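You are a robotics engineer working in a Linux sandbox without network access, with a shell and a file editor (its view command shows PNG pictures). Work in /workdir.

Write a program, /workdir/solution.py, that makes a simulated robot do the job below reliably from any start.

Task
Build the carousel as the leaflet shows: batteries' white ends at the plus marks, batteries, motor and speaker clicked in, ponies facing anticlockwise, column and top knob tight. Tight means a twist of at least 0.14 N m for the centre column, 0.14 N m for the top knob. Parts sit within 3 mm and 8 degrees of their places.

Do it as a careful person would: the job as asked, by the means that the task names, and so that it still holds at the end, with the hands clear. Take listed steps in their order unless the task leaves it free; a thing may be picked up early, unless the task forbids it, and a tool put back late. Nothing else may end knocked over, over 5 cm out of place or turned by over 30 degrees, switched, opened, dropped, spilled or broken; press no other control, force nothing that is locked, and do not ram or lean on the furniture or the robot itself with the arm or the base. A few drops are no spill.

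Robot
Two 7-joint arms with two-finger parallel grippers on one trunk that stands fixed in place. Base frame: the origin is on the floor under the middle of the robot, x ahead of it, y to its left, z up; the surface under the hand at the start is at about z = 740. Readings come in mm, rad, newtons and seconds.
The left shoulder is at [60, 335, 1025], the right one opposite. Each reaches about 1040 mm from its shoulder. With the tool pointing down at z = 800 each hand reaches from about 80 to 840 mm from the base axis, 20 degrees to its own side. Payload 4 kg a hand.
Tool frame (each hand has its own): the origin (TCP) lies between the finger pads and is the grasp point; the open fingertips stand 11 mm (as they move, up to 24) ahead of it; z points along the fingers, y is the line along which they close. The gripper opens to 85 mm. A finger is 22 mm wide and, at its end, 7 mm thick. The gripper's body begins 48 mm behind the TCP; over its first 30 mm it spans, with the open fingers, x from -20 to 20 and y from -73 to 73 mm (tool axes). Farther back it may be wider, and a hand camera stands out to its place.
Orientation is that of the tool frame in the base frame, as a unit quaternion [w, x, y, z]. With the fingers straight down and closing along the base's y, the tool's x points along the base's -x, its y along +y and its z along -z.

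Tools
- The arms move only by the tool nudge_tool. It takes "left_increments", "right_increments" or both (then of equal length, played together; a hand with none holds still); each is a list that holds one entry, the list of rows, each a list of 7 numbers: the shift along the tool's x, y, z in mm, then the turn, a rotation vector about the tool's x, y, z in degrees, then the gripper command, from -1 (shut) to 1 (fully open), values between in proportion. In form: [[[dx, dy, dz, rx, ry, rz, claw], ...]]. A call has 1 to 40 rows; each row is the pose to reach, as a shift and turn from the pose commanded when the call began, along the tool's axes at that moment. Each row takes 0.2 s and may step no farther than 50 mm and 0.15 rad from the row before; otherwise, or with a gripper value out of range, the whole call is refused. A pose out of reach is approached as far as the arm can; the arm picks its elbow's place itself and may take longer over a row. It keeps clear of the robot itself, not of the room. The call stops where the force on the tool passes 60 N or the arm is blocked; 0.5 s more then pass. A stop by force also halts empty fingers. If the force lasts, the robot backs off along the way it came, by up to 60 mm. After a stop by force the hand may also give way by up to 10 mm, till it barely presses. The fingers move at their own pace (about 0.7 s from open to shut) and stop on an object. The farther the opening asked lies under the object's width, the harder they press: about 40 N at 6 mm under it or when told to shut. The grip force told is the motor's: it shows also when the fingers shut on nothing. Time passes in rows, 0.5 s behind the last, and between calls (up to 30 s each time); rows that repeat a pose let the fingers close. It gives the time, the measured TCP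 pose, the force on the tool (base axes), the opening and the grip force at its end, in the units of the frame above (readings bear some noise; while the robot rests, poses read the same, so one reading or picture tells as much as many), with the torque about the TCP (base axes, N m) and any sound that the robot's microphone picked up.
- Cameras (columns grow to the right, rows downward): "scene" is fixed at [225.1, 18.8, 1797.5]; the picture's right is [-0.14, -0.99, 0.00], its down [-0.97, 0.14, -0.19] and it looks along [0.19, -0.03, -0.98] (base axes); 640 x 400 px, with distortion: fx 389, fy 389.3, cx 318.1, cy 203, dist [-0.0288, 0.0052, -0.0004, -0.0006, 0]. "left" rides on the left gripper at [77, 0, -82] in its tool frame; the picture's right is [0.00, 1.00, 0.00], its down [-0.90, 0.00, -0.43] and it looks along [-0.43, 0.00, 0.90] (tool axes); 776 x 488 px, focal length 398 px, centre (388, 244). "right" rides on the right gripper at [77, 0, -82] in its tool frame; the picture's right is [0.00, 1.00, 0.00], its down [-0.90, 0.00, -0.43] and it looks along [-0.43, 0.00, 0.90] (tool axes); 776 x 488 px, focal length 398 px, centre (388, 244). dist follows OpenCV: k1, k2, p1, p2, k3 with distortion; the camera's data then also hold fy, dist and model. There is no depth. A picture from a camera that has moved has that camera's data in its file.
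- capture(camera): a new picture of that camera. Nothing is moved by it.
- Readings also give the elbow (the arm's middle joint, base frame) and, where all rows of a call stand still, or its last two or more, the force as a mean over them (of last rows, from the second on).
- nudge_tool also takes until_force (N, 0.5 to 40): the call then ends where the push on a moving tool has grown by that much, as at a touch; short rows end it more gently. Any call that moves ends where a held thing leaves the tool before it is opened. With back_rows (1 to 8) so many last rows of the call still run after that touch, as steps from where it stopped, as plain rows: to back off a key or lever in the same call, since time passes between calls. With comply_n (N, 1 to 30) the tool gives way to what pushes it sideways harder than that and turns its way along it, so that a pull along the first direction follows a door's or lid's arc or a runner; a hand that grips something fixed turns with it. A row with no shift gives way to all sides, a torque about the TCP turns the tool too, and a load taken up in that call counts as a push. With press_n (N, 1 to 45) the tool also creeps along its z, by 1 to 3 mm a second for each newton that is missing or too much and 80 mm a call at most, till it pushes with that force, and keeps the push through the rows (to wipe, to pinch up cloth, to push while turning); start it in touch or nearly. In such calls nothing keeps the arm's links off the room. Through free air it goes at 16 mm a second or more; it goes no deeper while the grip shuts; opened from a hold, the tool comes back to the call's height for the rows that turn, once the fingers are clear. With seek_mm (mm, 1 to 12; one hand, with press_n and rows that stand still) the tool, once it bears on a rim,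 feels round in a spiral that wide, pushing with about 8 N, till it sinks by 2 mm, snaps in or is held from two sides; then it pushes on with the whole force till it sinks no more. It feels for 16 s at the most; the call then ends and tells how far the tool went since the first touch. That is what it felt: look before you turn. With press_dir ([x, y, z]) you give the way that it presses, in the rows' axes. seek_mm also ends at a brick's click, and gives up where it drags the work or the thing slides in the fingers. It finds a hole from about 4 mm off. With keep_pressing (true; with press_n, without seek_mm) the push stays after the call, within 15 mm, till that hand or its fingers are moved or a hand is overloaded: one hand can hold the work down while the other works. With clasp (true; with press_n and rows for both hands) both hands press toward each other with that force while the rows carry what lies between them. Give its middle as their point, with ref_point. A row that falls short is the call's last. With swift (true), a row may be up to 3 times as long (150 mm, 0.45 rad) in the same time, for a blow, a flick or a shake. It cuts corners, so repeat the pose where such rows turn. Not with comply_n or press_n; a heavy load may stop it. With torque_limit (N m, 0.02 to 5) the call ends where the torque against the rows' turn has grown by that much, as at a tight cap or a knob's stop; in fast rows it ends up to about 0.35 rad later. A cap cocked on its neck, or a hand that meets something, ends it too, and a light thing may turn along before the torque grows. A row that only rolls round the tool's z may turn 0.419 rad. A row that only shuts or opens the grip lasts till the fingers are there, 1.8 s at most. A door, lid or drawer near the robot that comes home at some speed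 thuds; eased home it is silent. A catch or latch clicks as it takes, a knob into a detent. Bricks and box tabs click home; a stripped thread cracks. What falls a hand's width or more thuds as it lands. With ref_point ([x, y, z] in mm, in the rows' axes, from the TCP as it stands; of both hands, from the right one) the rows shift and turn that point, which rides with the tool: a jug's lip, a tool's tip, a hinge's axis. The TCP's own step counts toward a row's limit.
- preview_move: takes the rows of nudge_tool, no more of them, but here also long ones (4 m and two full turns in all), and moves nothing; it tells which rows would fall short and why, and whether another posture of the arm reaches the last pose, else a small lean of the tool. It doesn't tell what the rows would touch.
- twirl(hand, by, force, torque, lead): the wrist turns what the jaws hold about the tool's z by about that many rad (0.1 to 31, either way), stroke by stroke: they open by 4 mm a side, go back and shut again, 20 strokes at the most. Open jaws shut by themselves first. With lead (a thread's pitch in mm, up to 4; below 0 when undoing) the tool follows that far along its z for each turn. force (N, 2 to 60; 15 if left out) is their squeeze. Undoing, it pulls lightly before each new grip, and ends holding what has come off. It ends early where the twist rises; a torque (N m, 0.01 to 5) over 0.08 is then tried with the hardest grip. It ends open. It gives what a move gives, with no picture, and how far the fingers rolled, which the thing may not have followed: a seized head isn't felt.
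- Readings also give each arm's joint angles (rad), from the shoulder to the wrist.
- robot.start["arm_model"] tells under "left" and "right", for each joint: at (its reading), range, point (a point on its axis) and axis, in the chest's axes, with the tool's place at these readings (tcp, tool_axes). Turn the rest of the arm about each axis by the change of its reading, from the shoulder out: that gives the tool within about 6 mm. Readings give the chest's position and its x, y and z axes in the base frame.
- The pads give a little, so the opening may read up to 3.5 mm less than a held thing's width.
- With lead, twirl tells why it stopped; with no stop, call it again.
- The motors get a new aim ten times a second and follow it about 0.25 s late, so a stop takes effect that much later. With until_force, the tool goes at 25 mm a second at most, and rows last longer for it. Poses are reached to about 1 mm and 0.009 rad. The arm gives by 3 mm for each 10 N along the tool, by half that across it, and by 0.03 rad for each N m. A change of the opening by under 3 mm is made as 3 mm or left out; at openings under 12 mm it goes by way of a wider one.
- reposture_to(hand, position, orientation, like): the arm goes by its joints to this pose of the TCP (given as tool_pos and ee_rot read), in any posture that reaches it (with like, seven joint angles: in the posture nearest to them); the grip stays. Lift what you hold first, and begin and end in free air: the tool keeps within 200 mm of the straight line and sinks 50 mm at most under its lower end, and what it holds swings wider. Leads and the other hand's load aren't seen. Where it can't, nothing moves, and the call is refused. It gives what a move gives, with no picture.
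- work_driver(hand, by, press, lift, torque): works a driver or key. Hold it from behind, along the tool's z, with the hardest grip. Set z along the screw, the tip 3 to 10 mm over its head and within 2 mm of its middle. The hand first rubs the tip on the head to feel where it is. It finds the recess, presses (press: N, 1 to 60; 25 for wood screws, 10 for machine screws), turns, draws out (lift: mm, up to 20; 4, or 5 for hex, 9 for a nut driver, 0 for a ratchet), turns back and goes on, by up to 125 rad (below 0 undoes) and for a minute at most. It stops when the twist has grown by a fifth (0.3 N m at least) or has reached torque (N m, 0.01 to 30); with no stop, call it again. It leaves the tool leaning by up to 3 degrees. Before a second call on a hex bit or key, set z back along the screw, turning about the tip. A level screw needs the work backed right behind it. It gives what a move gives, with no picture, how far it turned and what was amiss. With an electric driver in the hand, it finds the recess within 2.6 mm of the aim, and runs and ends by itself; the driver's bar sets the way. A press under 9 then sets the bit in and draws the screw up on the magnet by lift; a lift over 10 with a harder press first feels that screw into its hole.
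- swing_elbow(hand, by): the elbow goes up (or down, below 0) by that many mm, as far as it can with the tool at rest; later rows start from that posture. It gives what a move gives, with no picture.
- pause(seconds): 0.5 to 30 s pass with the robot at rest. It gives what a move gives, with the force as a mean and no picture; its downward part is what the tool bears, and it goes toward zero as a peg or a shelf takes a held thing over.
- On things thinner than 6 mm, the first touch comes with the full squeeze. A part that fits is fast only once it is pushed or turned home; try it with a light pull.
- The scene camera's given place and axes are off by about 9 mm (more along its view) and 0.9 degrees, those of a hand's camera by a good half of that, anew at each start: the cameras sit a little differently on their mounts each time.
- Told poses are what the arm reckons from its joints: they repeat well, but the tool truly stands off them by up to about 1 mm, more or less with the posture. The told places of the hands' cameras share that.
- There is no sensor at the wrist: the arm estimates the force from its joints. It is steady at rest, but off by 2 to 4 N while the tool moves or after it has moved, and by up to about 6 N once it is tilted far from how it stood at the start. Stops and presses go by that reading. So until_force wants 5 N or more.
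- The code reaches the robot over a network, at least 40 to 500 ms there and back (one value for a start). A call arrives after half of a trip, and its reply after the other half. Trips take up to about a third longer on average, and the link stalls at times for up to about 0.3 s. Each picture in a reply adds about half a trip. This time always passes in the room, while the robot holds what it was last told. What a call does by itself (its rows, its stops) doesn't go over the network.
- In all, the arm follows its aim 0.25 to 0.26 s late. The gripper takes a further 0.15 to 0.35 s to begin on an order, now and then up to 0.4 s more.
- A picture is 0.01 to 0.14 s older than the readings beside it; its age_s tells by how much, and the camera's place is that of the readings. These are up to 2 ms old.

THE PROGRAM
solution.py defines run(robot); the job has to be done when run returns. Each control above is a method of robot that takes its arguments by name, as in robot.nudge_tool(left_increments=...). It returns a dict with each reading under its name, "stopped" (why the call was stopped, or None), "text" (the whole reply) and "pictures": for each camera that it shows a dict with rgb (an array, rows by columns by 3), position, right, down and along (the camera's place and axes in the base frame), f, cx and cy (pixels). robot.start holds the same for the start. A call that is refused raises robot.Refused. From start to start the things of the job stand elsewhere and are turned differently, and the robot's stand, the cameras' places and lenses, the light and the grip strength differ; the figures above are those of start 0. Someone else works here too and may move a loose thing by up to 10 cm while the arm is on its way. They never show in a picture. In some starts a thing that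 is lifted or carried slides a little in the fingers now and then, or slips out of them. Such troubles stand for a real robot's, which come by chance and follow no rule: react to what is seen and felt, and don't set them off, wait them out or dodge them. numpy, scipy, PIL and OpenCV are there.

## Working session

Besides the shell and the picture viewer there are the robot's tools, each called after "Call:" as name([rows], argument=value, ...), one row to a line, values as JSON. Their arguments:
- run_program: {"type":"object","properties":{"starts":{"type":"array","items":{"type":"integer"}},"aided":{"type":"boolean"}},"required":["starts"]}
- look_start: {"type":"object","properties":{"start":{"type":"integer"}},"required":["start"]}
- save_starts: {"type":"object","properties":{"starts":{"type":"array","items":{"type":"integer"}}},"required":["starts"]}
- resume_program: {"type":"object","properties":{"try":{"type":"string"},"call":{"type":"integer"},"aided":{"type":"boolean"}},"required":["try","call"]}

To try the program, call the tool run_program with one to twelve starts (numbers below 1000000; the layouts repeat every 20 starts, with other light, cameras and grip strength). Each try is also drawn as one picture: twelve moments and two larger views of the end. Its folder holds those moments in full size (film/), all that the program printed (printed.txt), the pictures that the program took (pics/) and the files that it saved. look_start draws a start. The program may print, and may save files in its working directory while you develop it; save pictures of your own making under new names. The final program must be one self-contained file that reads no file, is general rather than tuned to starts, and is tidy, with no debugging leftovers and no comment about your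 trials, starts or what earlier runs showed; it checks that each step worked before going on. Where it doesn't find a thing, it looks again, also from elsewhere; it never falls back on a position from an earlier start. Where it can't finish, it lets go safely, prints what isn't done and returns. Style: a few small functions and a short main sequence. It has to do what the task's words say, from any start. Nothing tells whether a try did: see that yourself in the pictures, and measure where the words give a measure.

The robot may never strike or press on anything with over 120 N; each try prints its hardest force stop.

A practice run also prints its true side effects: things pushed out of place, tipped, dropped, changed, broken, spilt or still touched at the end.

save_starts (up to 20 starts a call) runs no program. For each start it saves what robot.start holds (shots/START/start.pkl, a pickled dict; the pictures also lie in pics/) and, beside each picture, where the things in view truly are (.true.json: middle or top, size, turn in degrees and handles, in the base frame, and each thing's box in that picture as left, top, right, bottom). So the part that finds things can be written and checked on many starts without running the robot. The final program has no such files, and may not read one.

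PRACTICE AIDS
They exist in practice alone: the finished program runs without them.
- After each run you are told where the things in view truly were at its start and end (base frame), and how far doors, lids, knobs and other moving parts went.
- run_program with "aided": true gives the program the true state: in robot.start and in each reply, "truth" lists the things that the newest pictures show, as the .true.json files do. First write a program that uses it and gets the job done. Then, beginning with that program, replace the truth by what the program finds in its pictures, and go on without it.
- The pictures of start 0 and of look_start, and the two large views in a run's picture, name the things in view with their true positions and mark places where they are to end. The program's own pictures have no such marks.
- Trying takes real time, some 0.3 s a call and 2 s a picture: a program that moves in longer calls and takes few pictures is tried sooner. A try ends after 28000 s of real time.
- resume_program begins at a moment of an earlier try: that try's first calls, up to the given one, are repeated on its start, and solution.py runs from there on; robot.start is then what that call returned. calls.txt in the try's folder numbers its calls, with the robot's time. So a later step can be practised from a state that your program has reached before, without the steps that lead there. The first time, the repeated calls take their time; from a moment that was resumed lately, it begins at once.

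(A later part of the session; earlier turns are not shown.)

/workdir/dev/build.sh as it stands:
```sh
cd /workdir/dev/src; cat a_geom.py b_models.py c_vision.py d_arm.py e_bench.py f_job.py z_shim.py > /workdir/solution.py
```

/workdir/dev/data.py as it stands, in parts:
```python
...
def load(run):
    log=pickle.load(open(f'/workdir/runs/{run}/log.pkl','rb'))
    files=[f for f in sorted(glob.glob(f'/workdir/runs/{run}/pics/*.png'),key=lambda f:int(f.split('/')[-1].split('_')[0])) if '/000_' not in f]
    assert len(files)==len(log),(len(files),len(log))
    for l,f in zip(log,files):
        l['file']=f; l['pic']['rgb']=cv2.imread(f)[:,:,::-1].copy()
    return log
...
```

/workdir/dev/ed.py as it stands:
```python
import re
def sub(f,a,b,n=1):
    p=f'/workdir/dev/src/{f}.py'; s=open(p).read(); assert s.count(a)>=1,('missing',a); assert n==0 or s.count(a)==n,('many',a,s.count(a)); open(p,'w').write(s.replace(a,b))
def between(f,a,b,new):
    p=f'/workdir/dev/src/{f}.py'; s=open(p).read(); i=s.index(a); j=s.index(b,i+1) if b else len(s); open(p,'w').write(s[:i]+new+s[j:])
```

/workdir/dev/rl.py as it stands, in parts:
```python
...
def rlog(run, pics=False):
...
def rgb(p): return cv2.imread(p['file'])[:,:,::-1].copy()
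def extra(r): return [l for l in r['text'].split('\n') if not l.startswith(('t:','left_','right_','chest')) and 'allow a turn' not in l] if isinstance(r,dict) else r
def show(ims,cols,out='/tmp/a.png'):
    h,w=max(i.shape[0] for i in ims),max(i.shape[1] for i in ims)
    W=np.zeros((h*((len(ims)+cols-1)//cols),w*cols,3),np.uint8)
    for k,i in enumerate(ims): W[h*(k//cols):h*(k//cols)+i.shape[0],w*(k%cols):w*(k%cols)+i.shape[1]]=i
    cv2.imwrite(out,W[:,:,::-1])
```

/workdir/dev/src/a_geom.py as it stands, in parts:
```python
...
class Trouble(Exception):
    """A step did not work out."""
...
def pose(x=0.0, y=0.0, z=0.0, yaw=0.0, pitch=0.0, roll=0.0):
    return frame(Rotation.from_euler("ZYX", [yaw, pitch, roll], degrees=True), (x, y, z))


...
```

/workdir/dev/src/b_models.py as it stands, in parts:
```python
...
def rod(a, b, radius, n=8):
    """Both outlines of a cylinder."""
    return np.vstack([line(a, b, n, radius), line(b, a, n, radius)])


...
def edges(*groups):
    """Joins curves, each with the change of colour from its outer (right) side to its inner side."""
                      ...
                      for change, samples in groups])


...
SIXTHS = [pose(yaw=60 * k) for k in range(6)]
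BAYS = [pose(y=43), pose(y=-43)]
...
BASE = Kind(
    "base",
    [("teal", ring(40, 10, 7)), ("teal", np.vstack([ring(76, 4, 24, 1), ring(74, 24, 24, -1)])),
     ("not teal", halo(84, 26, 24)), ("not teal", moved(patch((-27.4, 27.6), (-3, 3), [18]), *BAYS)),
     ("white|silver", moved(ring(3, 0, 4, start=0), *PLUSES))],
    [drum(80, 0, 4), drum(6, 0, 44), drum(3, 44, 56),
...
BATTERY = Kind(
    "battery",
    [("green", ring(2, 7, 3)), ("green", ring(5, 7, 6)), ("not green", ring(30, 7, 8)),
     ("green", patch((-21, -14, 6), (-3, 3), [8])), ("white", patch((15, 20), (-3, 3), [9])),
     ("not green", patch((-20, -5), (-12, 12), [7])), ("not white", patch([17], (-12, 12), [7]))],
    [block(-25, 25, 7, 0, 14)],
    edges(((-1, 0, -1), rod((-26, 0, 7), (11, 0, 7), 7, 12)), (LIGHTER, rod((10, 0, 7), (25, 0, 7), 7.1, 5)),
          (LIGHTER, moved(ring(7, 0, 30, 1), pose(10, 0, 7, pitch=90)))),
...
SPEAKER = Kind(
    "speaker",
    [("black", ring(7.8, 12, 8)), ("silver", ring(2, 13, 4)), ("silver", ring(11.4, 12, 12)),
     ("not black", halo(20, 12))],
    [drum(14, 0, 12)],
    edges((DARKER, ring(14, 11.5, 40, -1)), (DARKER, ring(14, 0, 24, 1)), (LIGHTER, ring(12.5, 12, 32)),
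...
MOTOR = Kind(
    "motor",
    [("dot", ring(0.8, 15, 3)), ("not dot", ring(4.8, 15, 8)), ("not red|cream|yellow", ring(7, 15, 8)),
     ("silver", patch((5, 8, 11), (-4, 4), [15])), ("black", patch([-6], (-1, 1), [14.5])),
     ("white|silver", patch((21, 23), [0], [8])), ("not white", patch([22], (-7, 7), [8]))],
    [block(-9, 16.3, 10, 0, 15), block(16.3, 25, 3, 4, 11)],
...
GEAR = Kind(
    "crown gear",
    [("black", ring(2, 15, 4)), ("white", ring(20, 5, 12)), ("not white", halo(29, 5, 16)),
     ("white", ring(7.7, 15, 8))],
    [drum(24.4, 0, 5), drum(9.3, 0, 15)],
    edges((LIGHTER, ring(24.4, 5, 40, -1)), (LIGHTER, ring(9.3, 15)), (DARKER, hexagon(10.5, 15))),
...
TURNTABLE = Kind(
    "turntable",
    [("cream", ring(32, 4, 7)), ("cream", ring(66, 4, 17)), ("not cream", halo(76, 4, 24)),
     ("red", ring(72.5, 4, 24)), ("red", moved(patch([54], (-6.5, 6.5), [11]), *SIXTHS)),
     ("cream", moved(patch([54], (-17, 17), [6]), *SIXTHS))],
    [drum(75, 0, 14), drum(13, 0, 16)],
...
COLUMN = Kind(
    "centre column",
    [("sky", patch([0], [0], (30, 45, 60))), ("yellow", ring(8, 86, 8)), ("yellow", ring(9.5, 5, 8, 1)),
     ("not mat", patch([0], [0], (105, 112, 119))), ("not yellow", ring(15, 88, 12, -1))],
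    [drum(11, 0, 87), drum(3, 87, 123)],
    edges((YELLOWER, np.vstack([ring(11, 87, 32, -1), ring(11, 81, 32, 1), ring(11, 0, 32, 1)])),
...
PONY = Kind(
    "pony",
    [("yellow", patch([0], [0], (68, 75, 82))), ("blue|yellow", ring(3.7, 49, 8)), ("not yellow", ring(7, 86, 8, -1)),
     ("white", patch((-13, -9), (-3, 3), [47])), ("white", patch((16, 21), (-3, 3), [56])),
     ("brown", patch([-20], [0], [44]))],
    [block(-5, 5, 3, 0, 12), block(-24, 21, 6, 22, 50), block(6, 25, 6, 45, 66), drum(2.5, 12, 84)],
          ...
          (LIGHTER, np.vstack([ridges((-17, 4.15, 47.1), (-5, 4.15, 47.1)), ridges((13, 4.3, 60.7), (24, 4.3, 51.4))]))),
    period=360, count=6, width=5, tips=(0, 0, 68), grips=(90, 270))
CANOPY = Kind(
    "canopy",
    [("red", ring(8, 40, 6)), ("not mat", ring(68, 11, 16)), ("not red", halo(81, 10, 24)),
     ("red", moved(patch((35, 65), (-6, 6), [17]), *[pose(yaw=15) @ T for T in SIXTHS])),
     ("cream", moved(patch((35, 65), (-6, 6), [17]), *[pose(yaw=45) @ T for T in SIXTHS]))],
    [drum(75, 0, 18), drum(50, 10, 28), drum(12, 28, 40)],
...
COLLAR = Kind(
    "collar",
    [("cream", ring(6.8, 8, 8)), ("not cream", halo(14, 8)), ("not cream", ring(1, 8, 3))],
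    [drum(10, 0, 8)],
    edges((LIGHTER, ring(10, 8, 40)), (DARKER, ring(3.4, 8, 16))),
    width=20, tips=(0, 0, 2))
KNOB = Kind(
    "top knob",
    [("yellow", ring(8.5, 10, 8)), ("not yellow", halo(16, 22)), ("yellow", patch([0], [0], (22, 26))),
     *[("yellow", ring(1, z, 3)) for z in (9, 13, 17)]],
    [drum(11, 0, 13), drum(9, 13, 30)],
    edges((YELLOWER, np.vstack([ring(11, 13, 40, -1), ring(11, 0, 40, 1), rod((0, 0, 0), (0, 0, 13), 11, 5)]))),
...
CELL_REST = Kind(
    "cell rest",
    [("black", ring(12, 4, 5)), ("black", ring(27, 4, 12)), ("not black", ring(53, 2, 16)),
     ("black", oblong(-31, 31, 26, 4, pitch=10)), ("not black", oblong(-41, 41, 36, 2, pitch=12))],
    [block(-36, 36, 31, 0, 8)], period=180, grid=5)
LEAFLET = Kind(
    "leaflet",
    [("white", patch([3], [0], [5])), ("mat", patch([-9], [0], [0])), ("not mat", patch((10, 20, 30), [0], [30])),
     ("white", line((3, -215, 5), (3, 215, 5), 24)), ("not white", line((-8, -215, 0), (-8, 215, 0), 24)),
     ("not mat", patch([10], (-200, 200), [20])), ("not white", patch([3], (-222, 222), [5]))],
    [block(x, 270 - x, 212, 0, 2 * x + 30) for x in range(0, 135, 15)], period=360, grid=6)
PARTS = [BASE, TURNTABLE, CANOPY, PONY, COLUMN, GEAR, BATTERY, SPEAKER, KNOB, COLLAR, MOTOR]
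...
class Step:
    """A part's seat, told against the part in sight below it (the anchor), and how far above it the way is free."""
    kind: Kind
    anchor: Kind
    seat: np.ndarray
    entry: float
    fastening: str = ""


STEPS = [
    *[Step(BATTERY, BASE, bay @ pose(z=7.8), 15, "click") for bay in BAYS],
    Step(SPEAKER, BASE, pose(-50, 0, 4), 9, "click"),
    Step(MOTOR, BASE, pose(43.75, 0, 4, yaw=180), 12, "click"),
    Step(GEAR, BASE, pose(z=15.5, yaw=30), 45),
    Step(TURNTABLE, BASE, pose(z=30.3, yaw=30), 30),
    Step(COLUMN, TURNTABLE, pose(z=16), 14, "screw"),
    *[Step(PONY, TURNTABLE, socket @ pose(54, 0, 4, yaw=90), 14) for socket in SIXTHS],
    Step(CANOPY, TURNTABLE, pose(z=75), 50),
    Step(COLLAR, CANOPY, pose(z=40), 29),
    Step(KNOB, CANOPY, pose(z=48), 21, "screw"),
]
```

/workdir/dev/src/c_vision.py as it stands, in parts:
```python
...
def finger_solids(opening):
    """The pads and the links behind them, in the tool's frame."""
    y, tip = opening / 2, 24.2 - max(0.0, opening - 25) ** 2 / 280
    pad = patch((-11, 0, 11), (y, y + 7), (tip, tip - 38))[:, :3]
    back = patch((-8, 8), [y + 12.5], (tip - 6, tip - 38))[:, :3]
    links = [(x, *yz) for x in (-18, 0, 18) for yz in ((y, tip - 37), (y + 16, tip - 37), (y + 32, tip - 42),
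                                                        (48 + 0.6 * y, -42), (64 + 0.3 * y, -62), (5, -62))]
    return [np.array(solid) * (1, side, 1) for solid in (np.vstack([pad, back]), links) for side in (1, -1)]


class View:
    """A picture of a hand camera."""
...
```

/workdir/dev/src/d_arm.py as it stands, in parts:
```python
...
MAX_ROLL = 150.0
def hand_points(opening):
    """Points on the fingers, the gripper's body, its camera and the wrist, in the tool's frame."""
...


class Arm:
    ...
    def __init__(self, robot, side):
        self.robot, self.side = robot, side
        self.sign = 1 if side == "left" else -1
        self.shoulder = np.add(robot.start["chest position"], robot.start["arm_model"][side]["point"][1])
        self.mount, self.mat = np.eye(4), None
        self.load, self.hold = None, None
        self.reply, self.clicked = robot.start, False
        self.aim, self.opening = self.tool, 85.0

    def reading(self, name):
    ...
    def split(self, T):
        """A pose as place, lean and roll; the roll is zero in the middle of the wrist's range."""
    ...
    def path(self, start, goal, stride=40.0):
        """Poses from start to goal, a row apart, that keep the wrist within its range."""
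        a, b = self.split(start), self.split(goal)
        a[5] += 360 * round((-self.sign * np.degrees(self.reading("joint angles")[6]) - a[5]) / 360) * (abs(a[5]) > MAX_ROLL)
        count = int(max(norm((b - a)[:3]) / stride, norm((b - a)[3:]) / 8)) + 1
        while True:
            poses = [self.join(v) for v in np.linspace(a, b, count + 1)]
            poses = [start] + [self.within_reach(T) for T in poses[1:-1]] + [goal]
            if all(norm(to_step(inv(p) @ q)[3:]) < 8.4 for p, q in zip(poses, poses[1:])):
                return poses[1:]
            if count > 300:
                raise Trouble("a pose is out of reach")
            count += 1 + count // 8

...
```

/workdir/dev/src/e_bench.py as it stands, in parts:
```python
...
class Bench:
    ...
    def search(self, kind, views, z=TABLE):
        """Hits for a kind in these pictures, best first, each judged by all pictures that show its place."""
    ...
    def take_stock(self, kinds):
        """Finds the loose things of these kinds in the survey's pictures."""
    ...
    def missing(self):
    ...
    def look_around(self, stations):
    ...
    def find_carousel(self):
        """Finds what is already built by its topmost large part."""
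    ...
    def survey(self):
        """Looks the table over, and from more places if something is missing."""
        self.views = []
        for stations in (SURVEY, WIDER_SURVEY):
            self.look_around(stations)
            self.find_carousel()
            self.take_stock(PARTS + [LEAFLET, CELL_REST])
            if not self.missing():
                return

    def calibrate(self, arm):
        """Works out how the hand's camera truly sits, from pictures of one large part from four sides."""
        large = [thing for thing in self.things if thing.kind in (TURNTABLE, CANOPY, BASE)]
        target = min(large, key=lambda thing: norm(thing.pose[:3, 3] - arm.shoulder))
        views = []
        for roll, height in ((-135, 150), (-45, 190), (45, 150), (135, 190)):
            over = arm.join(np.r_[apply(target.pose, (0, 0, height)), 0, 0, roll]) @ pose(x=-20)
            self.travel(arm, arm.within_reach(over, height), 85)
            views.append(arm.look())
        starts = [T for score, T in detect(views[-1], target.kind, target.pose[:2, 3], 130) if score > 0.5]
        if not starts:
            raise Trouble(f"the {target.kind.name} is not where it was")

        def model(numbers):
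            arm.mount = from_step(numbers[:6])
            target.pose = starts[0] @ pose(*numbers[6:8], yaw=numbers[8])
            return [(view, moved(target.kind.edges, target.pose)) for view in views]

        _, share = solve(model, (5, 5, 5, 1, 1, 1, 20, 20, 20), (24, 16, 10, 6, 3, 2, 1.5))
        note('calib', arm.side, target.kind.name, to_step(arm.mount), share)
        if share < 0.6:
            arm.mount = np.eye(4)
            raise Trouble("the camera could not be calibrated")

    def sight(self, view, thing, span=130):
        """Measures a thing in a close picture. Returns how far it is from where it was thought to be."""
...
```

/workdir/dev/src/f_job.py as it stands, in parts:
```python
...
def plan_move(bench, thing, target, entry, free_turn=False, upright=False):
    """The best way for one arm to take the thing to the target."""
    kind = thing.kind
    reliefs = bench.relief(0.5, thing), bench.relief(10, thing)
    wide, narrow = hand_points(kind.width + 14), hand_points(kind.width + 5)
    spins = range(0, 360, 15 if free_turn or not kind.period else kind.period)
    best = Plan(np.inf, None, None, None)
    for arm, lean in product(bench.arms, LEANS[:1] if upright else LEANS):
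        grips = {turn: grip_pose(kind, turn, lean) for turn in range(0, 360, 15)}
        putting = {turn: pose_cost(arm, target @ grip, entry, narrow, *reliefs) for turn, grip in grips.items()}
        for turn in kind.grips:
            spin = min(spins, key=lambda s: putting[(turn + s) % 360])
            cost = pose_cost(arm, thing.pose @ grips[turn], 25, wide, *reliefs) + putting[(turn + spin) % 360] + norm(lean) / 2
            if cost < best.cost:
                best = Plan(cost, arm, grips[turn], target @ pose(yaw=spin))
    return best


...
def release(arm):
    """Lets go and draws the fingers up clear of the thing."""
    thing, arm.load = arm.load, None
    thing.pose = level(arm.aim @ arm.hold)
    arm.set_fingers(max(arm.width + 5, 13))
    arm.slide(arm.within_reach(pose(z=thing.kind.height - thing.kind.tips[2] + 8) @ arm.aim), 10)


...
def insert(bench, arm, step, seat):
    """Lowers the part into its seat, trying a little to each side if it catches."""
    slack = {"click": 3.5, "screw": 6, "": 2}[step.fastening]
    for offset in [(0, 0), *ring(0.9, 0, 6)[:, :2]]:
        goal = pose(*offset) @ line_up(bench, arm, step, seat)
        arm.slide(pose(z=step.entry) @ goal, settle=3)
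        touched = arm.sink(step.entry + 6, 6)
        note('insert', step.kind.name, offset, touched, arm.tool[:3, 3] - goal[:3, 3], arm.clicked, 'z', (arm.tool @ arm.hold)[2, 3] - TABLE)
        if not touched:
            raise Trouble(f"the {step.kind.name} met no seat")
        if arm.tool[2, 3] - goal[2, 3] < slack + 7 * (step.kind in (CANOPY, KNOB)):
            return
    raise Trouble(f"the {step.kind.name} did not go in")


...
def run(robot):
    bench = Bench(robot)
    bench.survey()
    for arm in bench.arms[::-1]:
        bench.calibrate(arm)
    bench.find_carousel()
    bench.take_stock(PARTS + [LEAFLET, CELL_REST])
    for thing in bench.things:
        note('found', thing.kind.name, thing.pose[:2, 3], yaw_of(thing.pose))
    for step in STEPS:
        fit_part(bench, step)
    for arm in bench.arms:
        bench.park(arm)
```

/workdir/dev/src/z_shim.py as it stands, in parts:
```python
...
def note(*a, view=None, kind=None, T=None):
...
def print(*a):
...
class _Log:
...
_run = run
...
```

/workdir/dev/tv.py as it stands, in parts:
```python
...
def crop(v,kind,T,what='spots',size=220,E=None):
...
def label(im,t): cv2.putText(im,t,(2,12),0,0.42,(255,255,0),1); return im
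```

```bash
cd /workdir/dev
python - <<'EOF'
from ed import *
sub('c_vision','''((y, tip - 37), (y + 16, tip - 37), (y + 32, tip - 42),
                                                        (48 + 0.6 * y, -42), (64 + 0.3 * y, -62), (5, -62))]''','''corners]''')
sub('c_vision','''    links = [(x, *yz) for x in (-18, 0, 18)''','''    corners = [(y, tip - 37), (y + 14, tip - 37), (y + 25, tip - 41), (y + 31, tip - 46),
               (48 + 0.6 * y, -42), (64 + 0.3 * y, -62), (5, -62)]
    links = [(x, *yz) for x in (-16, -8, 0, 8, 16)''')
between('d_arm','        a[5] += 360','        count = int','''        wrist = -self.sign * np.degrees(self.reading("joint angles")[6])
        for end in (a, b):
            if abs(end[5]) > MAX_ROLL + 10:
                end[5] += 360 * round((wrist - end[5]) / 360)
''')
sub('b_models','grips=(90, 270)','grips=(75, 90, 105, 255, 270, 285)')
sub('f_job','hand_points(kind.width + 5)','hand_points(kind.width + 4.5)')
sub('f_job','max(arm.width + 5, 13)','max(arm.width + 4.5, 13)')
EOF
sh build.sh
```

```text
(no output)
```

Call:
run_program(starts=[1,3], aided=true)

```text
start 1: the program crashed; ended at 131 s after 57 calls; force stops 0; side effects: ca cell1 is still touched; picture: runs/011_start1/film.png
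truly, at the start (base frame, mm): carousel base middle [625.0, 18.0, 768.0], turned -85.0 degrees; crown gear middle [476.0, 26.0, 748.0], turned -24.0 degrees; turntable middle [667.0, 214.0, 748.0], turned 76.0 degrees; pony middle [403.0, 296.0, 787.0], turned -54.0 degrees; pony middle [441.0, 243.0, 787.0], turned -54.0 degrees; pony middle [480.0, 189.0, 787.0], turned -54.0 degrees; pony middle [443.0, 325.0, 787.0], turned -54.0 degrees; pony middle [482.0, 272.0, 787.0], turned -54.0 degrees; pony middle [521.0, 218.0, 787.0], turned -54.0 degrees; striped canopy middle [650.0, -198.0, 760.0], turned -99.0 degrees; collar middle [490.0, -68.0, 744.0], turned 60.0 degrees; battery middle [480.0, -345.0, 747.0], turned 27.0 degrees; battery middle [504.0, -263.0, 747.0], turned -17.0 degrees; carousel motor middle [482.0, 94.0, 747.0], turned -47.0 degrees; speaker middle [429.0, 93.0, 746.0], turned 80.0 degrees; centre column middle [668.0, -349.0, 801.0], turned -56.0 degrees
truly, at the end (base frame, mm): carousel base middle [626.0, 18.0, 783.0], turned -84.0 degrees; crown gear middle [476.0, 26.0, 748.0], turned -24.0 degrees; turntable middle [667.0, 214.0, 748.0], turned 76.0 degrees; pony middle [403.0, 296.0, 787.0], turned -54.0 degrees; pony middle [441.0, 243.0, 787.0], turned -54.0 degrees; pony middle [480.0, 189.0, 787.0], turned -54.0 degrees; pony middle [443.0, 325.0, 787.0], turned -54.0 degrees; pony middle [482.0, 272.0, 787.0], turned -54.0 degrees; pony middle [521.0, 218.0, 787.0], turned -54.0 degrees; striped canopy middle [650.0, -198.0, 760.0], turned -99.0 degrees; collar middle [490.0, -68.0, 744.0], turned 60.0 degrees; battery middle [480.0, -345.0, 747.0], turned 27.0 degrees; battery middle [622.0, 61.0, 782.0], turned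 -84.0 degrees; carousel motor middle [482.0, 94.0, 747.0], turned -47.0 degrees; speaker middle [429.0, 93.0, 746.0], turned 80.0 degrees; centre column middle [668.0, -349.0, 801.0], turned -56.0 degrees
Traceback (most recent call last):
  File "solution.py", line 1172, in run
    _run(_Log(robot))
    ~~~~^^^^^^^^^^^^^
  File "solution.py", line 1128, in run
    fit_part(bench, step)
    ~~~~~~~~^^^^^^^^^^^^^
  File "solution.py", line 1106, in fit_part
    insert(bench, arm, step, seat)
    ~~~~~~^^^^^^^^^^^^^^^^^^^^^^^^
  File "solution.py", line 1009, in insert
    goal = pose(*offset) @ line_up(bench, arm, step, seat)
                           ~~~~~~~^^^^^^^^^^^^^^^^^^^^^^^^
  File "solution.py", line 1000, in line_up
    raise Trouble(f"the {step.anchor.name} is not where it was")
<run_path>.Trouble: the base is not where it was

start 3: the program crashed; ended at 204 s after 83 calls; force stops 0; side effects: ca cell0 is still touched; picture: runs/011_start3/film.png
truly, at the start (base frame, mm): carousel base middle [488.0, 45.0, 768.0], turned -86.0 degrees; crown gear middle [657.0, -129.0, 748.0], turned 3.0 degrees; turntable middle [533.0, 260.0, 748.0], turned -135.0 degrees; pony middle [312.0, 308.0, 787.0], turned -90.0 degrees; pony middle [312.0, 242.0, 787.0], turned -90.0 degrees; pony middle [312.0, 176.0, 787.0], turned -90.0 degrees; pony middle [362.0, 308.0, 787.0], turned -90.0 degrees; pony middle [362.0, 242.0, 787.0], turned -90.0 degrees; pony middle [362.0, 176.0, 787.0], turned -90.0 degrees; striped canopy middle [505.0, -136.0, 760.0], turned -178.0 degrees; collar middle [622.0, -265.0, 744.0], turned -153.0 degrees; battery middle [297.0, -232.0, 747.0], turned -57.0 degrees; battery middle [651.0, 53.0, 747.0],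 turned -112.0 degrees; carousel motor middle [334.0, -31.0, 747.0], turned 97.0 degrees; speaker middle [323.0, 34.0, 746.0], turned -152.0 degrees; centre column middle [494.0, -248.0, 801.0], turned -55.0 degrees
truly, at the end (base frame, mm): carousel base middle [487.0, 43.0, 783.0], turned -86.0 degrees; crown gear middle [657.0, -129.0, 748.0], turned 3.0 degrees; turntable middle [533.0, 260.0, 748.0], turned -135.0 degrees; pony middle [312.0, 308.0, 787.0], turned -90.0 degrees; pony middle [312.0, 242.0, 787.0], turned -90.0 degrees; pony middle [312.0, 176.0, 787.0], turned -90.0 degrees; pony middle [362.0, 308.0, 787.0], turned -90.0 degrees; pony middle [362.0, 242.0, 787.0], turned -90.0 degrees; pony middle [362.0, 176.0, 787.0], turned -90.0 degrees; striped canopy middle [505.0, -136.0, 760.0], turned -178.0 degrees; collar middle [622.0, -265.0, 744.0], turned -153.0 degrees; battery middle [485.0, 87.0, 781.0], turned -86.0 degrees; battery middle [651.0, 53.0, 747.0], turned -112.0 degrees; carousel motor middle [334.0, -31.0, 747.0], turned 97.0 degrees; speaker middle [323.0, 34.0, 746.0], turned -152.0 degrees; pony stand middle [337.0, 242.0, 747.0], turned -90.0 degrees
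Traceback (most recent call last):
  File "solution.py", line 1172, in run
    _run(_Log(robot))
    ~~~~^^^^^^^^^^^^^
  File "solution.py", line 1128, in run
    fit_part(bench, step)
    ~~~~~~~~^^^^^^^^^^^^^
  File "solution.py", line 1106, in fit_part
    insert(bench, arm, step, seat)
    ~~~~~~^^^^^^^^^^^^^^^^^^^^^^^^
  File "solution.py", line 1009, in insert
    goal = pose(*offset) @ line_up(bench, arm, step, seat)
                           ~~~~~~~^^^^^^^^^^^^^^^^^^^^^^^^
  File "solution.py", line 1000, in line_up
    raise Trouble(f"the {step.anchor.name} is not where it was")
<run_path>.Trouble: the base is not where it was
```

```bash
cd /workdir; cut -c1-200 runs/011_start1/notes.txt; grep -v found runs/011_start3/notes.txt | cut -c1-200
cd dev; cat > vn.py <<'EOF'
# vn.py run [regex] : crops of the noted fits
from tv import *
import re
KINDS={k.name:k for k in globals().values() if isinstance(k,Kind)}
def notes(run):
    f=open(f'/workdir/runs/{run}/notes.pkl','rb'); N=[]
    while True:
        try: N.append(pickle.load(f))
        except EOFError: return N
def getview(L,n):
    text,i,mount,mat,width,kind,T=n; p=list(L[i][2]['pictures'].values())[0]; p=dict(p,rgb=rgb(p))
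    return View(types.SimpleNamespace(mount=mount,mat=mat,width=width),p)
if __name__=='__main__':
    ims=[]; size=int(os.environ.get('S',250))
    for run in sys.argv[1].split(','):
        L=rlog(run)
        for n in notes(run):
            if re.search(sys.argv[2] if len(sys.argv)>2 else '',n[0]):
                ims.append(label(crop(getview(L,n),KINDS[n[5]],n[6],os.environ.get('W','edges'),size),n[0][:30]))
    show(ims[:36],1500//size)
EOF
python vn.py 011_start1,011_start3
```

```text
  30 calib right canopy [-4.19 -1.71 -4.17 -0.15  0.29 -0.26] 0.94
  39 calib left turntable [ 3.92  1.37  3.84  0.22 -0.01 -0.41] 0.95
  39 found base [626.99  17.94] 6.76
  39 found turntable [665.77 213.21] 16.58
  39 found canopy [ 653.05 -197.98] 50.84
  39 found pony [482.88 273.35] -57.47
  39 found pony [444.69 326.77] -52.09
  39 found pony [444.11 244.83] -54.04
  39 found pony [405.14 297.45] -52.52
  39 found pony [516.83 218.7 ] -57.98
  39 found pony [482.17 192.06] -56.16
  39 found centre column [ 669.17 -348.64] 0.00
  39 found crown gear [476.35  27.79] 44.34
  39 found battery [ 504.02 -264.64] 71.00
  39 found battery [ 482.26 -347.29] 117.06
  39 found speaker [429.38  94.41] 0.00
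  39 found top knob [ 427.75 -267.16] 0.00
  39 found collar [490.81 -68.85] 0.00
  39 found motor [487.18  98.61] -135.08
  39 found leaflet [820.32 -34.18] 2.86
  39 found cell rest [ 457.87 -143.64] 89.51
  39 plan battery right 1.36 [ 504. -265.  767.   -0.    0.   62.] [622.  61. 775.  -0.   0. -28.]
  42 sight base 0.65 0.85 [-1.01  0.95  0.    0.    0.   -1.24]
  44 sight battery 0.93 0.73 [2.74 0.54 0.   0.   0.   2.34]
  47 gripped battery 14.00
  52 hold battery [-0.4  -0.22  0.    0.   -0.01  0.28] 0.62
  52 anchor [ 0.03  0.11  0.    0.    0.   -0.01] 0.72
  54 insert battery (0, 0) True [0.02 0.1  4.  ] False z 11.80
  57 hold battery [-0.01 -0.03 -0.    0.    0.04 -0.14] 0.80
  57 anchor [ 0.18  1.47  0.    0.    0.   -1.44] 0.19
  56 calib right canopy [-3.07 -2.4  -7.2  -0.26  0.65  0.22] 0.98
  65 calib left turntable [-3.28 -2.54  0.01  0.    0.47 -0.01] 0.97
  65 plan battery right 0.63 [ 295. -234.  767.   -0.    0.    5.] [485.  85. 775.  -0.   0. -40.]
  68 sight base 0.61 0.84 [-0.53  1.87  0.    0.    0.   -1.1 ]
  70 sight battery 0.79 0.70 [ 3.03 -0.44  0.    0.    0.    4.48]
  73 gripped battery 14.00
  78 hold battery [ 0.3  -0.23  0.    0.   -0.02  0.84] 0.59
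  78 anchor [-0.74  0.68  0.    0.    0.   -0.02] 0.71
  80 insert battery (0, 0) True [0.48 0.25 4.1 ] False z 11.90
  83 hold battery [-0.01 -0.01  0.    0.   -0.07  0.14] 0.78
  83 anchor [ 0.09  0.31  0.    0.    0.   -0.7 ] 0.16
```

View /tmp/a.png

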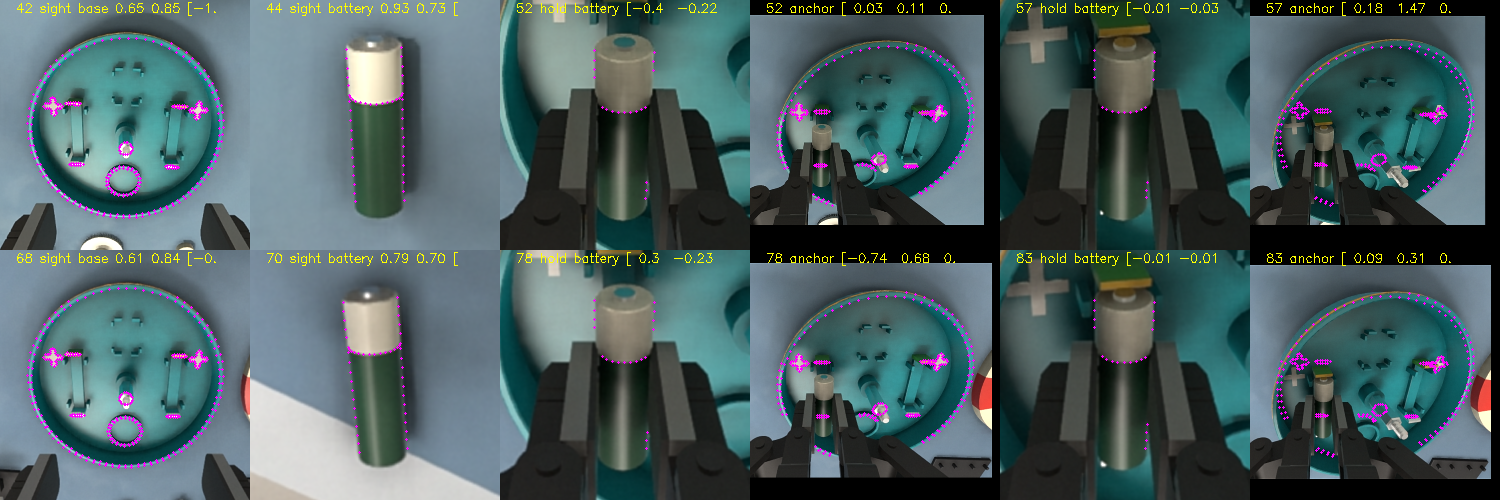

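```bash
cd /workdir/dev
python - <<'EOF'
from ed import *
sub('b_models','''    entry: float
''','''    entry: float
    slack: float
''')
between('b_models','STEPS = [',None,'''STEPS = [
    *[Step(BATTERY, BASE, bay @ pose(z=7.8), 15, 6.5, "click") for bay in BAYS],
    Step(SPEAKER, BASE, pose(-50, 0, 4), 9, 3.3, "click"),
    Step(MOTOR, BASE, pose(43.75, 0, 4, yaw=180), 12, 4.5, "click"),
    Step(GEAR, BASE, pose(z=15.5, yaw=30), 45, 2),
    Step(TURNTABLE, BASE, pose(z=30.3, yaw=30), 30, 2),
    Step(COLUMN, TURNTABLE, pose(z=16), 14, 6, "screw"),
    *[Step(PONY, TURNTABLE, socket @ pose(54, 0, 4, yaw=90), 14, 2) for socket in SIXTHS],
    Step(CANOPY, TURNTABLE, pose(z=75), 50, 10),
    Step(COLLAR, CANOPY, pose(z=40), 29, 2),
    Step(KNOB, CANOPY, pose(z=48), 21, 7, "screw"),
]


''')
sub('b_models','edges(((-1, 0, -1), rod((-26','edges(((-1, 2, -1), rod((-26')
sub('f_job','''    slack = {"click": 3.5, "screw": 6, "": 2}[step.fastening]
''','')
sub('f_job','slack + 7 * (step.kind in (CANOPY, KNOB))','step.slack')
sub('f_job','''    for arm in bench.arms[::-1]:
        bench.calibrate(arm)
    bench.find_carousel()
    bench.take_stock(PARTS + [LEAFLET, CELL_REST])
''','')
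sub('e_bench','''            self.look_around(stations)
''','''            self.look_around(stations)
            if not all(arm.calibrated for arm in self.arms):
                self.take_stock([BASE, TURNTABLE, CANOPY, PONY, COLUMN, LEAFLET])
                for arm in reversed(self.arms):
                    self.calibrate(arm)
''')
sub('e_bench','''            if not self.missing():
''','''            note('missing', [k.name for k in self.missing()])
            if not self.missing():
''')
sub('e_bench','''            raise Trouble("the camera could not be calibrated")
''','''            raise Trouble("the camera could not be calibrated")
        arm.calibrated = True
''')
sub('d_arm','self.mount, self.mat = np.eye(4), None','self.mount, self.calibrated, self.mat = np.eye(4), False, None')
sub('z_shim','''    _run(_Log(robot))''','''    try: _run(_Log(robot))
    except Trouble as e: print('TROUBLE', e)''')
EOF
sh build.sh
```

```text
(no output)
```

Call:
run_program(starts=[1,3], aided=true)

```text
start 1: the program ran to its end; ended at 189 s after 100 calls; force stops 0; side effects: none; picture: runs/012_start1/film.png
truly, at the start (base frame, mm): carousel base middle [625.0, 18.0, 768.0], turned -85.0 degrees; crown gear middle [476.0, 26.0, 748.0], turned -24.0 degrees; turntable middle [667.0, 214.0, 748.0], turned 76.0 degrees; pony middle [403.0, 296.0, 787.0], turned -54.0 degrees; pony middle [441.0, 243.0, 787.0], turned -54.0 degrees; pony middle [480.0, 189.0, 787.0], turned -54.0 degrees; pony middle [443.0, 325.0, 787.0], turned -54.0 degrees; pony middle [482.0, 272.0, 787.0], turned -54.0 degrees; pony middle [521.0, 218.0, 787.0], turned -54.0 degrees; striped canopy middle [650.0, -198.0, 760.0], turned -99.0 degrees; collar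 middle [490.0, -68.0, 744.0], turned 60.0 degrees; battery middle [480.0, -345.0, 747.0], turned 27.0 degrees; battery middle [504.0, -263.0, 747.0], turned -17.0 degrees; carousel motor middle [482.0, 94.0, 747.0], turned -47.0 degrees; speaker middle [429.0, 93.0, 746.0], turned 80.0 degrees; centre column middle [668.0, -349.0, 801.0], turned -56.0 degrees
truly, at the end (base frame, mm): carousel base middle [625.0, 19.0, 768.0], turned -84.0 degrees; crown gear middle [476.0, 26.0, 748.0], turned -24.0 degrees; turntable middle [667.0, 214.0, 748.0], turned 76.0 degrees; pony middle [403.0, 296.0, 787.0], turned -54.0 degrees; pony middle [441.0, 243.0, 787.0], turned -54.0 degrees; pony middle [480.0, 189.0, 787.0], turned -54.0 degrees; pony middle [443.0, 325.0, 787.0], turned -54.0 degrees; pony middle [482.0, 272.0, 787.0], turned -54.0 degrees; pony middle [521.0, 218.0, 787.0], turned -54.0 degrees; striped canopy middle [650.0, -198.0, 760.0], turned -99.0 degrees; collar middle [490.0, -68.0, 744.0], turned 60.0 degrees; battery middle [638.0, -23.0, 761.0], turned -85.0 degrees; battery middle [621.0, 62.0, 755.0], turned -85.0 degrees; carousel motor middle [482.0, 94.0, 747.0], turned -47.0 degrees; speaker middle [429.0, 93.0, 746.0], turned 80.0 degrees; centre column middle [668.0, -349.0, 801.0], turned -56.0 degrees
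100 TROUBLE the arm fell short of its goal

start 3: the program ran to its end; ended at 361 s after 182 calls; force stops 0; side effects: none; picture: runs/012_start3/film.png
truly, at the start (base frame, mm): carousel base middle [488.0, 45.0, 768.0], turned -86.0 degrees; crown gear middle [657.0, -129.0, 748.0], turned 3.0 degrees; turntable middle [533.0, 260.0, 748.0], turned -135.0 degrees; pony middle [312.0, 308.0, 787.0], turned -90.0 degrees; pony middle [312.0, 242.0, 787.0], turned -90.0 degrees; pony middle [312.0, 176.0, 787.0], turned -90.0 degrees; pony middle [362.0, 308.0, 787.0], turned -90.0 degrees; pony middle [362.0, 242.0, 787.0], turned -90.0 degrees; pony middle [362.0, 176.0, 787.0], turned -90.0 degrees; striped canopy middle [505.0, -136.0, 760.0], turned -178.0 degrees; collar middle [622.0, -265.0, 744.0], turned -153.0 degrees; battery middle [297.0, -232.0, 747.0], turned -57.0 degrees; battery middle [651.0, 53.0, 747.0], turned -112.0 degrees; carousel motor middle [334.0, -31.0, 747.0], turned 97.0 degrees; speaker middle [323.0, 34.0, 746.0], turned -152.0 degrees; centre column middle [494.0, -248.0, 801.0], turned -55.0 degrees
truly, at the end (base frame, mm): carousel base middle [487.0, 45.0, 768.0], turned -87.0 degrees; turntable middle [487.0, 45.0, 778.0], turned 154.0 degrees; pony middle [312.0, 308.0, 787.0], turned -90.0 degrees; pony middle [312.0, 242.0, 787.0], turned -90.0 degrees; pony middle [312.0, 176.0, 787.0], turned -90.0 degrees; pony middle [362.0, 308.0, 787.0], turned -90.0 degrees; pony middle [362.0, 242.0, 787.0], turned -90.0 degrees; pony middle [362.0, 176.0, 787.0], turned -90.0 degrees; striped canopy middle [505.0, -136.0, 760.0], turned -178.0 degrees; collar middle [622.0, -265.0, 744.0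], turned -153.0 degrees; centre column middle [494.0, -248.0, 801.0], turned -55.0 degrees; top knob middle [538.0, -283.0, 755.0], turned 172.0 degrees; cell rest middle [357.0, -95.0, 745.0], turned -90.0 degrees; green plug middle [477.0, 630.0, 747.0], turned -90.0 degrees; bridge plate middle [447.0, -595.0, 746.0], turned -93.0 degrees; winch case middle [547.0, -590.0, 763.0], turned -88.0 degrees
182 TROUBLE the centre column is not where it was
```

```bash
cd /workdir; for s in 1 3; do grep -v "found\|sight\|gripped" runs/012_start$s/notes.txt | cut -c1-170; done
```

```text
  30 calib right canopy [-4.47 -1.93 -4.18 -0.2   0.44 -0.67] 0.94
  39 calib left turntable [ 3.84  1.14  3.79  0.18  0.05 -0.55] 0.96
  39 missing []
  39 plan battery right 1.39 [ 505. -266.  767.   -0.    0.   64.] [622.  61. 775.  -0.   0. -28.]
  52 hold battery [ 0.33  0.38  0.   -0.01 -0.   -1.21] 0.58
  52 anchor [0.73 0.3  0.   0.   0.   0.06] 0.70
  54 insert battery (0, 0) True [-0.67  0.09  4.4 ] False z 12.20
  55    > heard: snap
  60 confirm [ 0.06  0.16  0.    0.    0.   -0.71] 0.64
  60 plan battery right 2.57 [ 484. -348.  767.   -0.   -0.  119.] [630. -24. 775.  -0.   0. -23.]
  70 hold battery [ 1.11  0.31  0.   -0.01  0.02 -0.89] 0.35
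  70 anchor [-0.64 -0.61  0.    0.    0.    0.08] 0.69
  72 insert battery (0, 0) True [-0.89  0.27 10.9 ] False z 18.70
  75 hold battery [-0.23  0.09  0.01 -0.   -0.09  1.42] 0.38
  75 anchor [-0.12  0.11  0.    0.    0.    0.02] 0.73
  77 insert battery [0.9  0.01] True [ 0.13  0.65 10.59] False z 18.39
  80 hold battery [-0.38 -0.02  0.    0.   -0.02 -1.31] 0.32
  80 anchor [ 0.14 -0.27  0.    0.    0.   -0.06] 0.66
  82 insert battery [0.44 0.78] True [ 0.57 -0.47 10.09] False z 17.89
  85 hold battery [-0.65  0.23  0.01 -0.   -0.07 -0.51] 0.39
  85 anchor [-0.02  0.01  0.    0.    0.    0.  ] 0.64
  87 insert battery [-0.46  0.78] True [0.69 0.43 9.69] False z 17.49
  90 hold battery [-0.41 -0.19  0.    0.   -0.03 -0.67] 0.40
  90 anchor [0.04 0.1  0.   0.   0.   0.08] 0.66
  92 insert battery [-0.9  -0.01] True [0.34 0.04 7.78] False z 15.58
  95 hold battery [-0.69  0.06 -0.   -0.    0.02  0.17] 0.38
  95 anchor [ 0.14  0.27  0.    0.    0.   -0.02] 0.67
  97 insert battery [-0.44 -0.78] True [0.2  0.41 5.48] False z 13.28
 100 PRINT TROUBLE the arm fell short of its goal
  30 calib right canopy [-3.02 -2.09 -7.18 -0.22  0.56  0.41] 0.97
  39 calib left turntable [-3.44 -3.29 -0.07 -0.19  0.51 -0.01] 0.97
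  39 missing ['centre column']
  64 missing []
  64 plan battery right 0.63 [ 294. -233.  767.   -0.    0.    4.] [485.  85. 775.  -0.   0. -40.]
  76 hold battery [ 0.34  0.05  0.   -0.   -0.04 -0.44] 0.56
  76 anchor [-0.85  0.37  0.    0.    0.   -0.05] 0.71
  78 insert battery (0, 0) True [ 0.54 -0.37  3.1 ] False z 10.90
  79    > heard: snap
  84 confirm [-0.11 -0.32  0.    0.    0.    0.09] 0.54
  84 plan battery left 1.03 [651.  53. 767.   0.   0.   4.] [490.   3. 775.  -0.   0.  40.]
  95 hold battery [ 0.64 -0.08  0.    0.   -0.04 -1.25] 0.59
  95 anchor [-1.09 -0.71  0.    0.    0.    1.37] 0.61
  97 insert battery (0, 0) True [ 0.83 -0.29  4.4 ] False z 12.20
  98    > heard: snap
 103 confirm [-0.15 -0.28  0.    0.    0.   -0.04] 0.48
 103 plan speaker left 0.49 [326.  32. 771.   0.   0.   4.] [438.  41. 775.  -0.   0.  42.]
 113 hold speaker [ 0.57 -0.19  0.03  0.    0.11  0.  ] 0.62
 113 anchor [-0.43  1.22  0.    0.    0.    0.04] 0.66
 115 insert speaker (0, 0) True [ 0.   -0.61  1.87] False z 5.87
 116    > heard: snap
 121 confirm [-0.22  0.01  0.    0.    0.   -0.  ] 0.78
 121 plan motor left 3.59 [ 333.  -33.  770.    0.   -0. -115.] [527.  47. 774.  -0.   0.  36.]
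 131 hold motor [-0.91 -0.14 -0.02  0.04  0.04 -0.65] 0.76
 131 anchor [-0.14 -0.2   0.    0.    0.   -0.08] 0.65
 133 insert motor (0, 0) True [0.26 0.11 2.22] False z 6.23
 137    > heard: snap
 137 pushed True 0.20
 141 confirm [-0.32 -0.06  0.    0.    0.    0.26] 0.88
 141 plan crown gear right 0.84 [ 659. -132.  771.    0.    0.  -45.] [487.  44. 787.  -0.   0.  -7.]
 152 hold crown gear [-0.65 -0.11 -0.01 -0.03  0.01  0.29] 0.60
 152 anchor [-0.1   0.61  0.    0.    0.   -1.35] 0.80
 154 insert crown gear (0, 0) True [ 0.18  0.11 -0.89] False z 14.61
 159 confirm [ 0.37 -0.4   0.    0.    0.    0.99] 0.66
 159 plan turntable left 0.22 [530. 258. 771.  -0.   0.  11.] [487.  45. 802.   0.   0. -38.]
 172 hold turntable [ 0.45 -0.14  0.5  -0.35  0.11 -0.18] 0.85
 174 insert turntable (0, 0) True [ 0.47  0.43 -0.7 ] False z 29.60
 179 plan centre column right 0.00 [ 497. -252.  826.   -0.    0.    4.] [486.  44. 873.  -0.   0.  -7.]
 182 PRINT TROUBLE the centre column is not where it was
```

```bash
cd /workdir/dev; cat > /tmp/v.py <<'EOF'
from vn import *
L=rlog('012_start1'); ims=[]
for n in notes('012_start1'):
    if n[1] in (62,70,95) and n[5]=='battery': ims.append(label(crop(getview(L,n),KINDS[n[5]],n[6],'edges',300),n[0][:30])); print(n[0])
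for i in range(96,101):
    r=L[i][2]; print(i,np.array(list(L[i][1].values())[0][0][-1]),r['right_tool_pos'],r['right_contact_force'],r['right_grip_width'],extra(r))
L=rlog('012_start3')
for n in notes('012_start3'):
    if n[0].split()[1] in('hold','sight') and n[1]>100 and n[5]!='base': ims.append(label(crop(getview(L,n),KINDS[n[5]],n[6],'edges',300),n[0][:40]))
im=rgb(L[182][2]['pictures']['right']); ims.append(im[100:400,238:538])
show(ims,5)
EOF
python - < /tmp/v.py; grep sight ../runs/012_start3/notes.txt
```

```text
  62 sight battery 0.95 0.40 [-2.72  1.21  0.    0.    0.    1.07]
  70 hold battery [ 1.11  0.31  0.   -0.01  0.02 -0.89] 0.35
  95 hold battery [-0.69  0.06 -0.   -0.    0.02  0.17] 0.38
96 [ 0.33  0.42 12.15  0.05 -0.04 -0.12 -1.  ] [630.2, -24.3, 789.8] [-1.0, -0.6, 1.1] 14.0 []
97 [-0.07 -0.02 21.   -0.    0.    0.   -1.  ] [630.5, -23.9, 780.5] [0.0, 0.5, 0.9] 14.0 ["stopped in row 9 (right hand): the force on the tool changed by as much as was asked; the commanded pose now lies on the row's line, as far along as the tool got"]
98 [-0.07 -0.02 14.    0.   -0.    0.   -1.  ] [631.2, -23.8, 776.9] [-4.9, -2.1, 15.4] 14.0 []
99 [-0.    0.    0.   -0.   -0.    0.   -0.56] [631.1, -24.0, 776.9] [-0.7, -0.2, 0.7] 18.4 []
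100 [  0.1   -0.06 -19.     0.    -0.    -0.    -0.56] [630.6, -24.0, 785.8] [-0.4, -0.1, -0.4] 18.8 []
  66 sight base 0.61 0.83 [-0.25  2.35 -0.    0.    0.   -1.39]
  68 sight battery 0.78 0.67 [ 2.62 -1.24 -0.    0.    0.    5.18]
  84 sight base 0.58 0.85 [ 1.01  0.4   0.    0.    0.   -0.17]
  87 sight battery 0.65 0.68 [-0.96  0.11 -0.    0.    0.    0.87]
 103 sight base 0.52 0.82 [ 0.87 -0.19 -0.    0.    0.   -0.12]
 105 sight speaker 0.89 0.93 [-3.41  2.05 -0.    0.    0.    0.  ]
 121 sight base 0.53 0.82 [-0.38 -1.6   0.    0.    0.    0.12]
 123 sight motor 0.84 0.84 [-2.28  2.21 -0.    0.    0.   -3.9 ]
 141 sight base 0.45 0.82 [-0.16 -0.09 -0.    0.    0.    0.13]
 144 sight crown gear 0.96 0.93 [ 0.48  3.33 -0.    0.    0.   29.53]
 159 sight base 0.59 0.81 [ 0.11 -0.01  0.    0.    0.   -0.05]
 162 sight base 0.55 0.79 [-0.43 -0.53 -0.    0.    0.    1.52]
 164 sight turntable 0.82 0.94 [ 2.74  0.15 -0.    0.    0.    0.03]
 179 sight turntable 0.93 0.89 [ 0.09  0.12 -0.    0.    0.    0.12]
```

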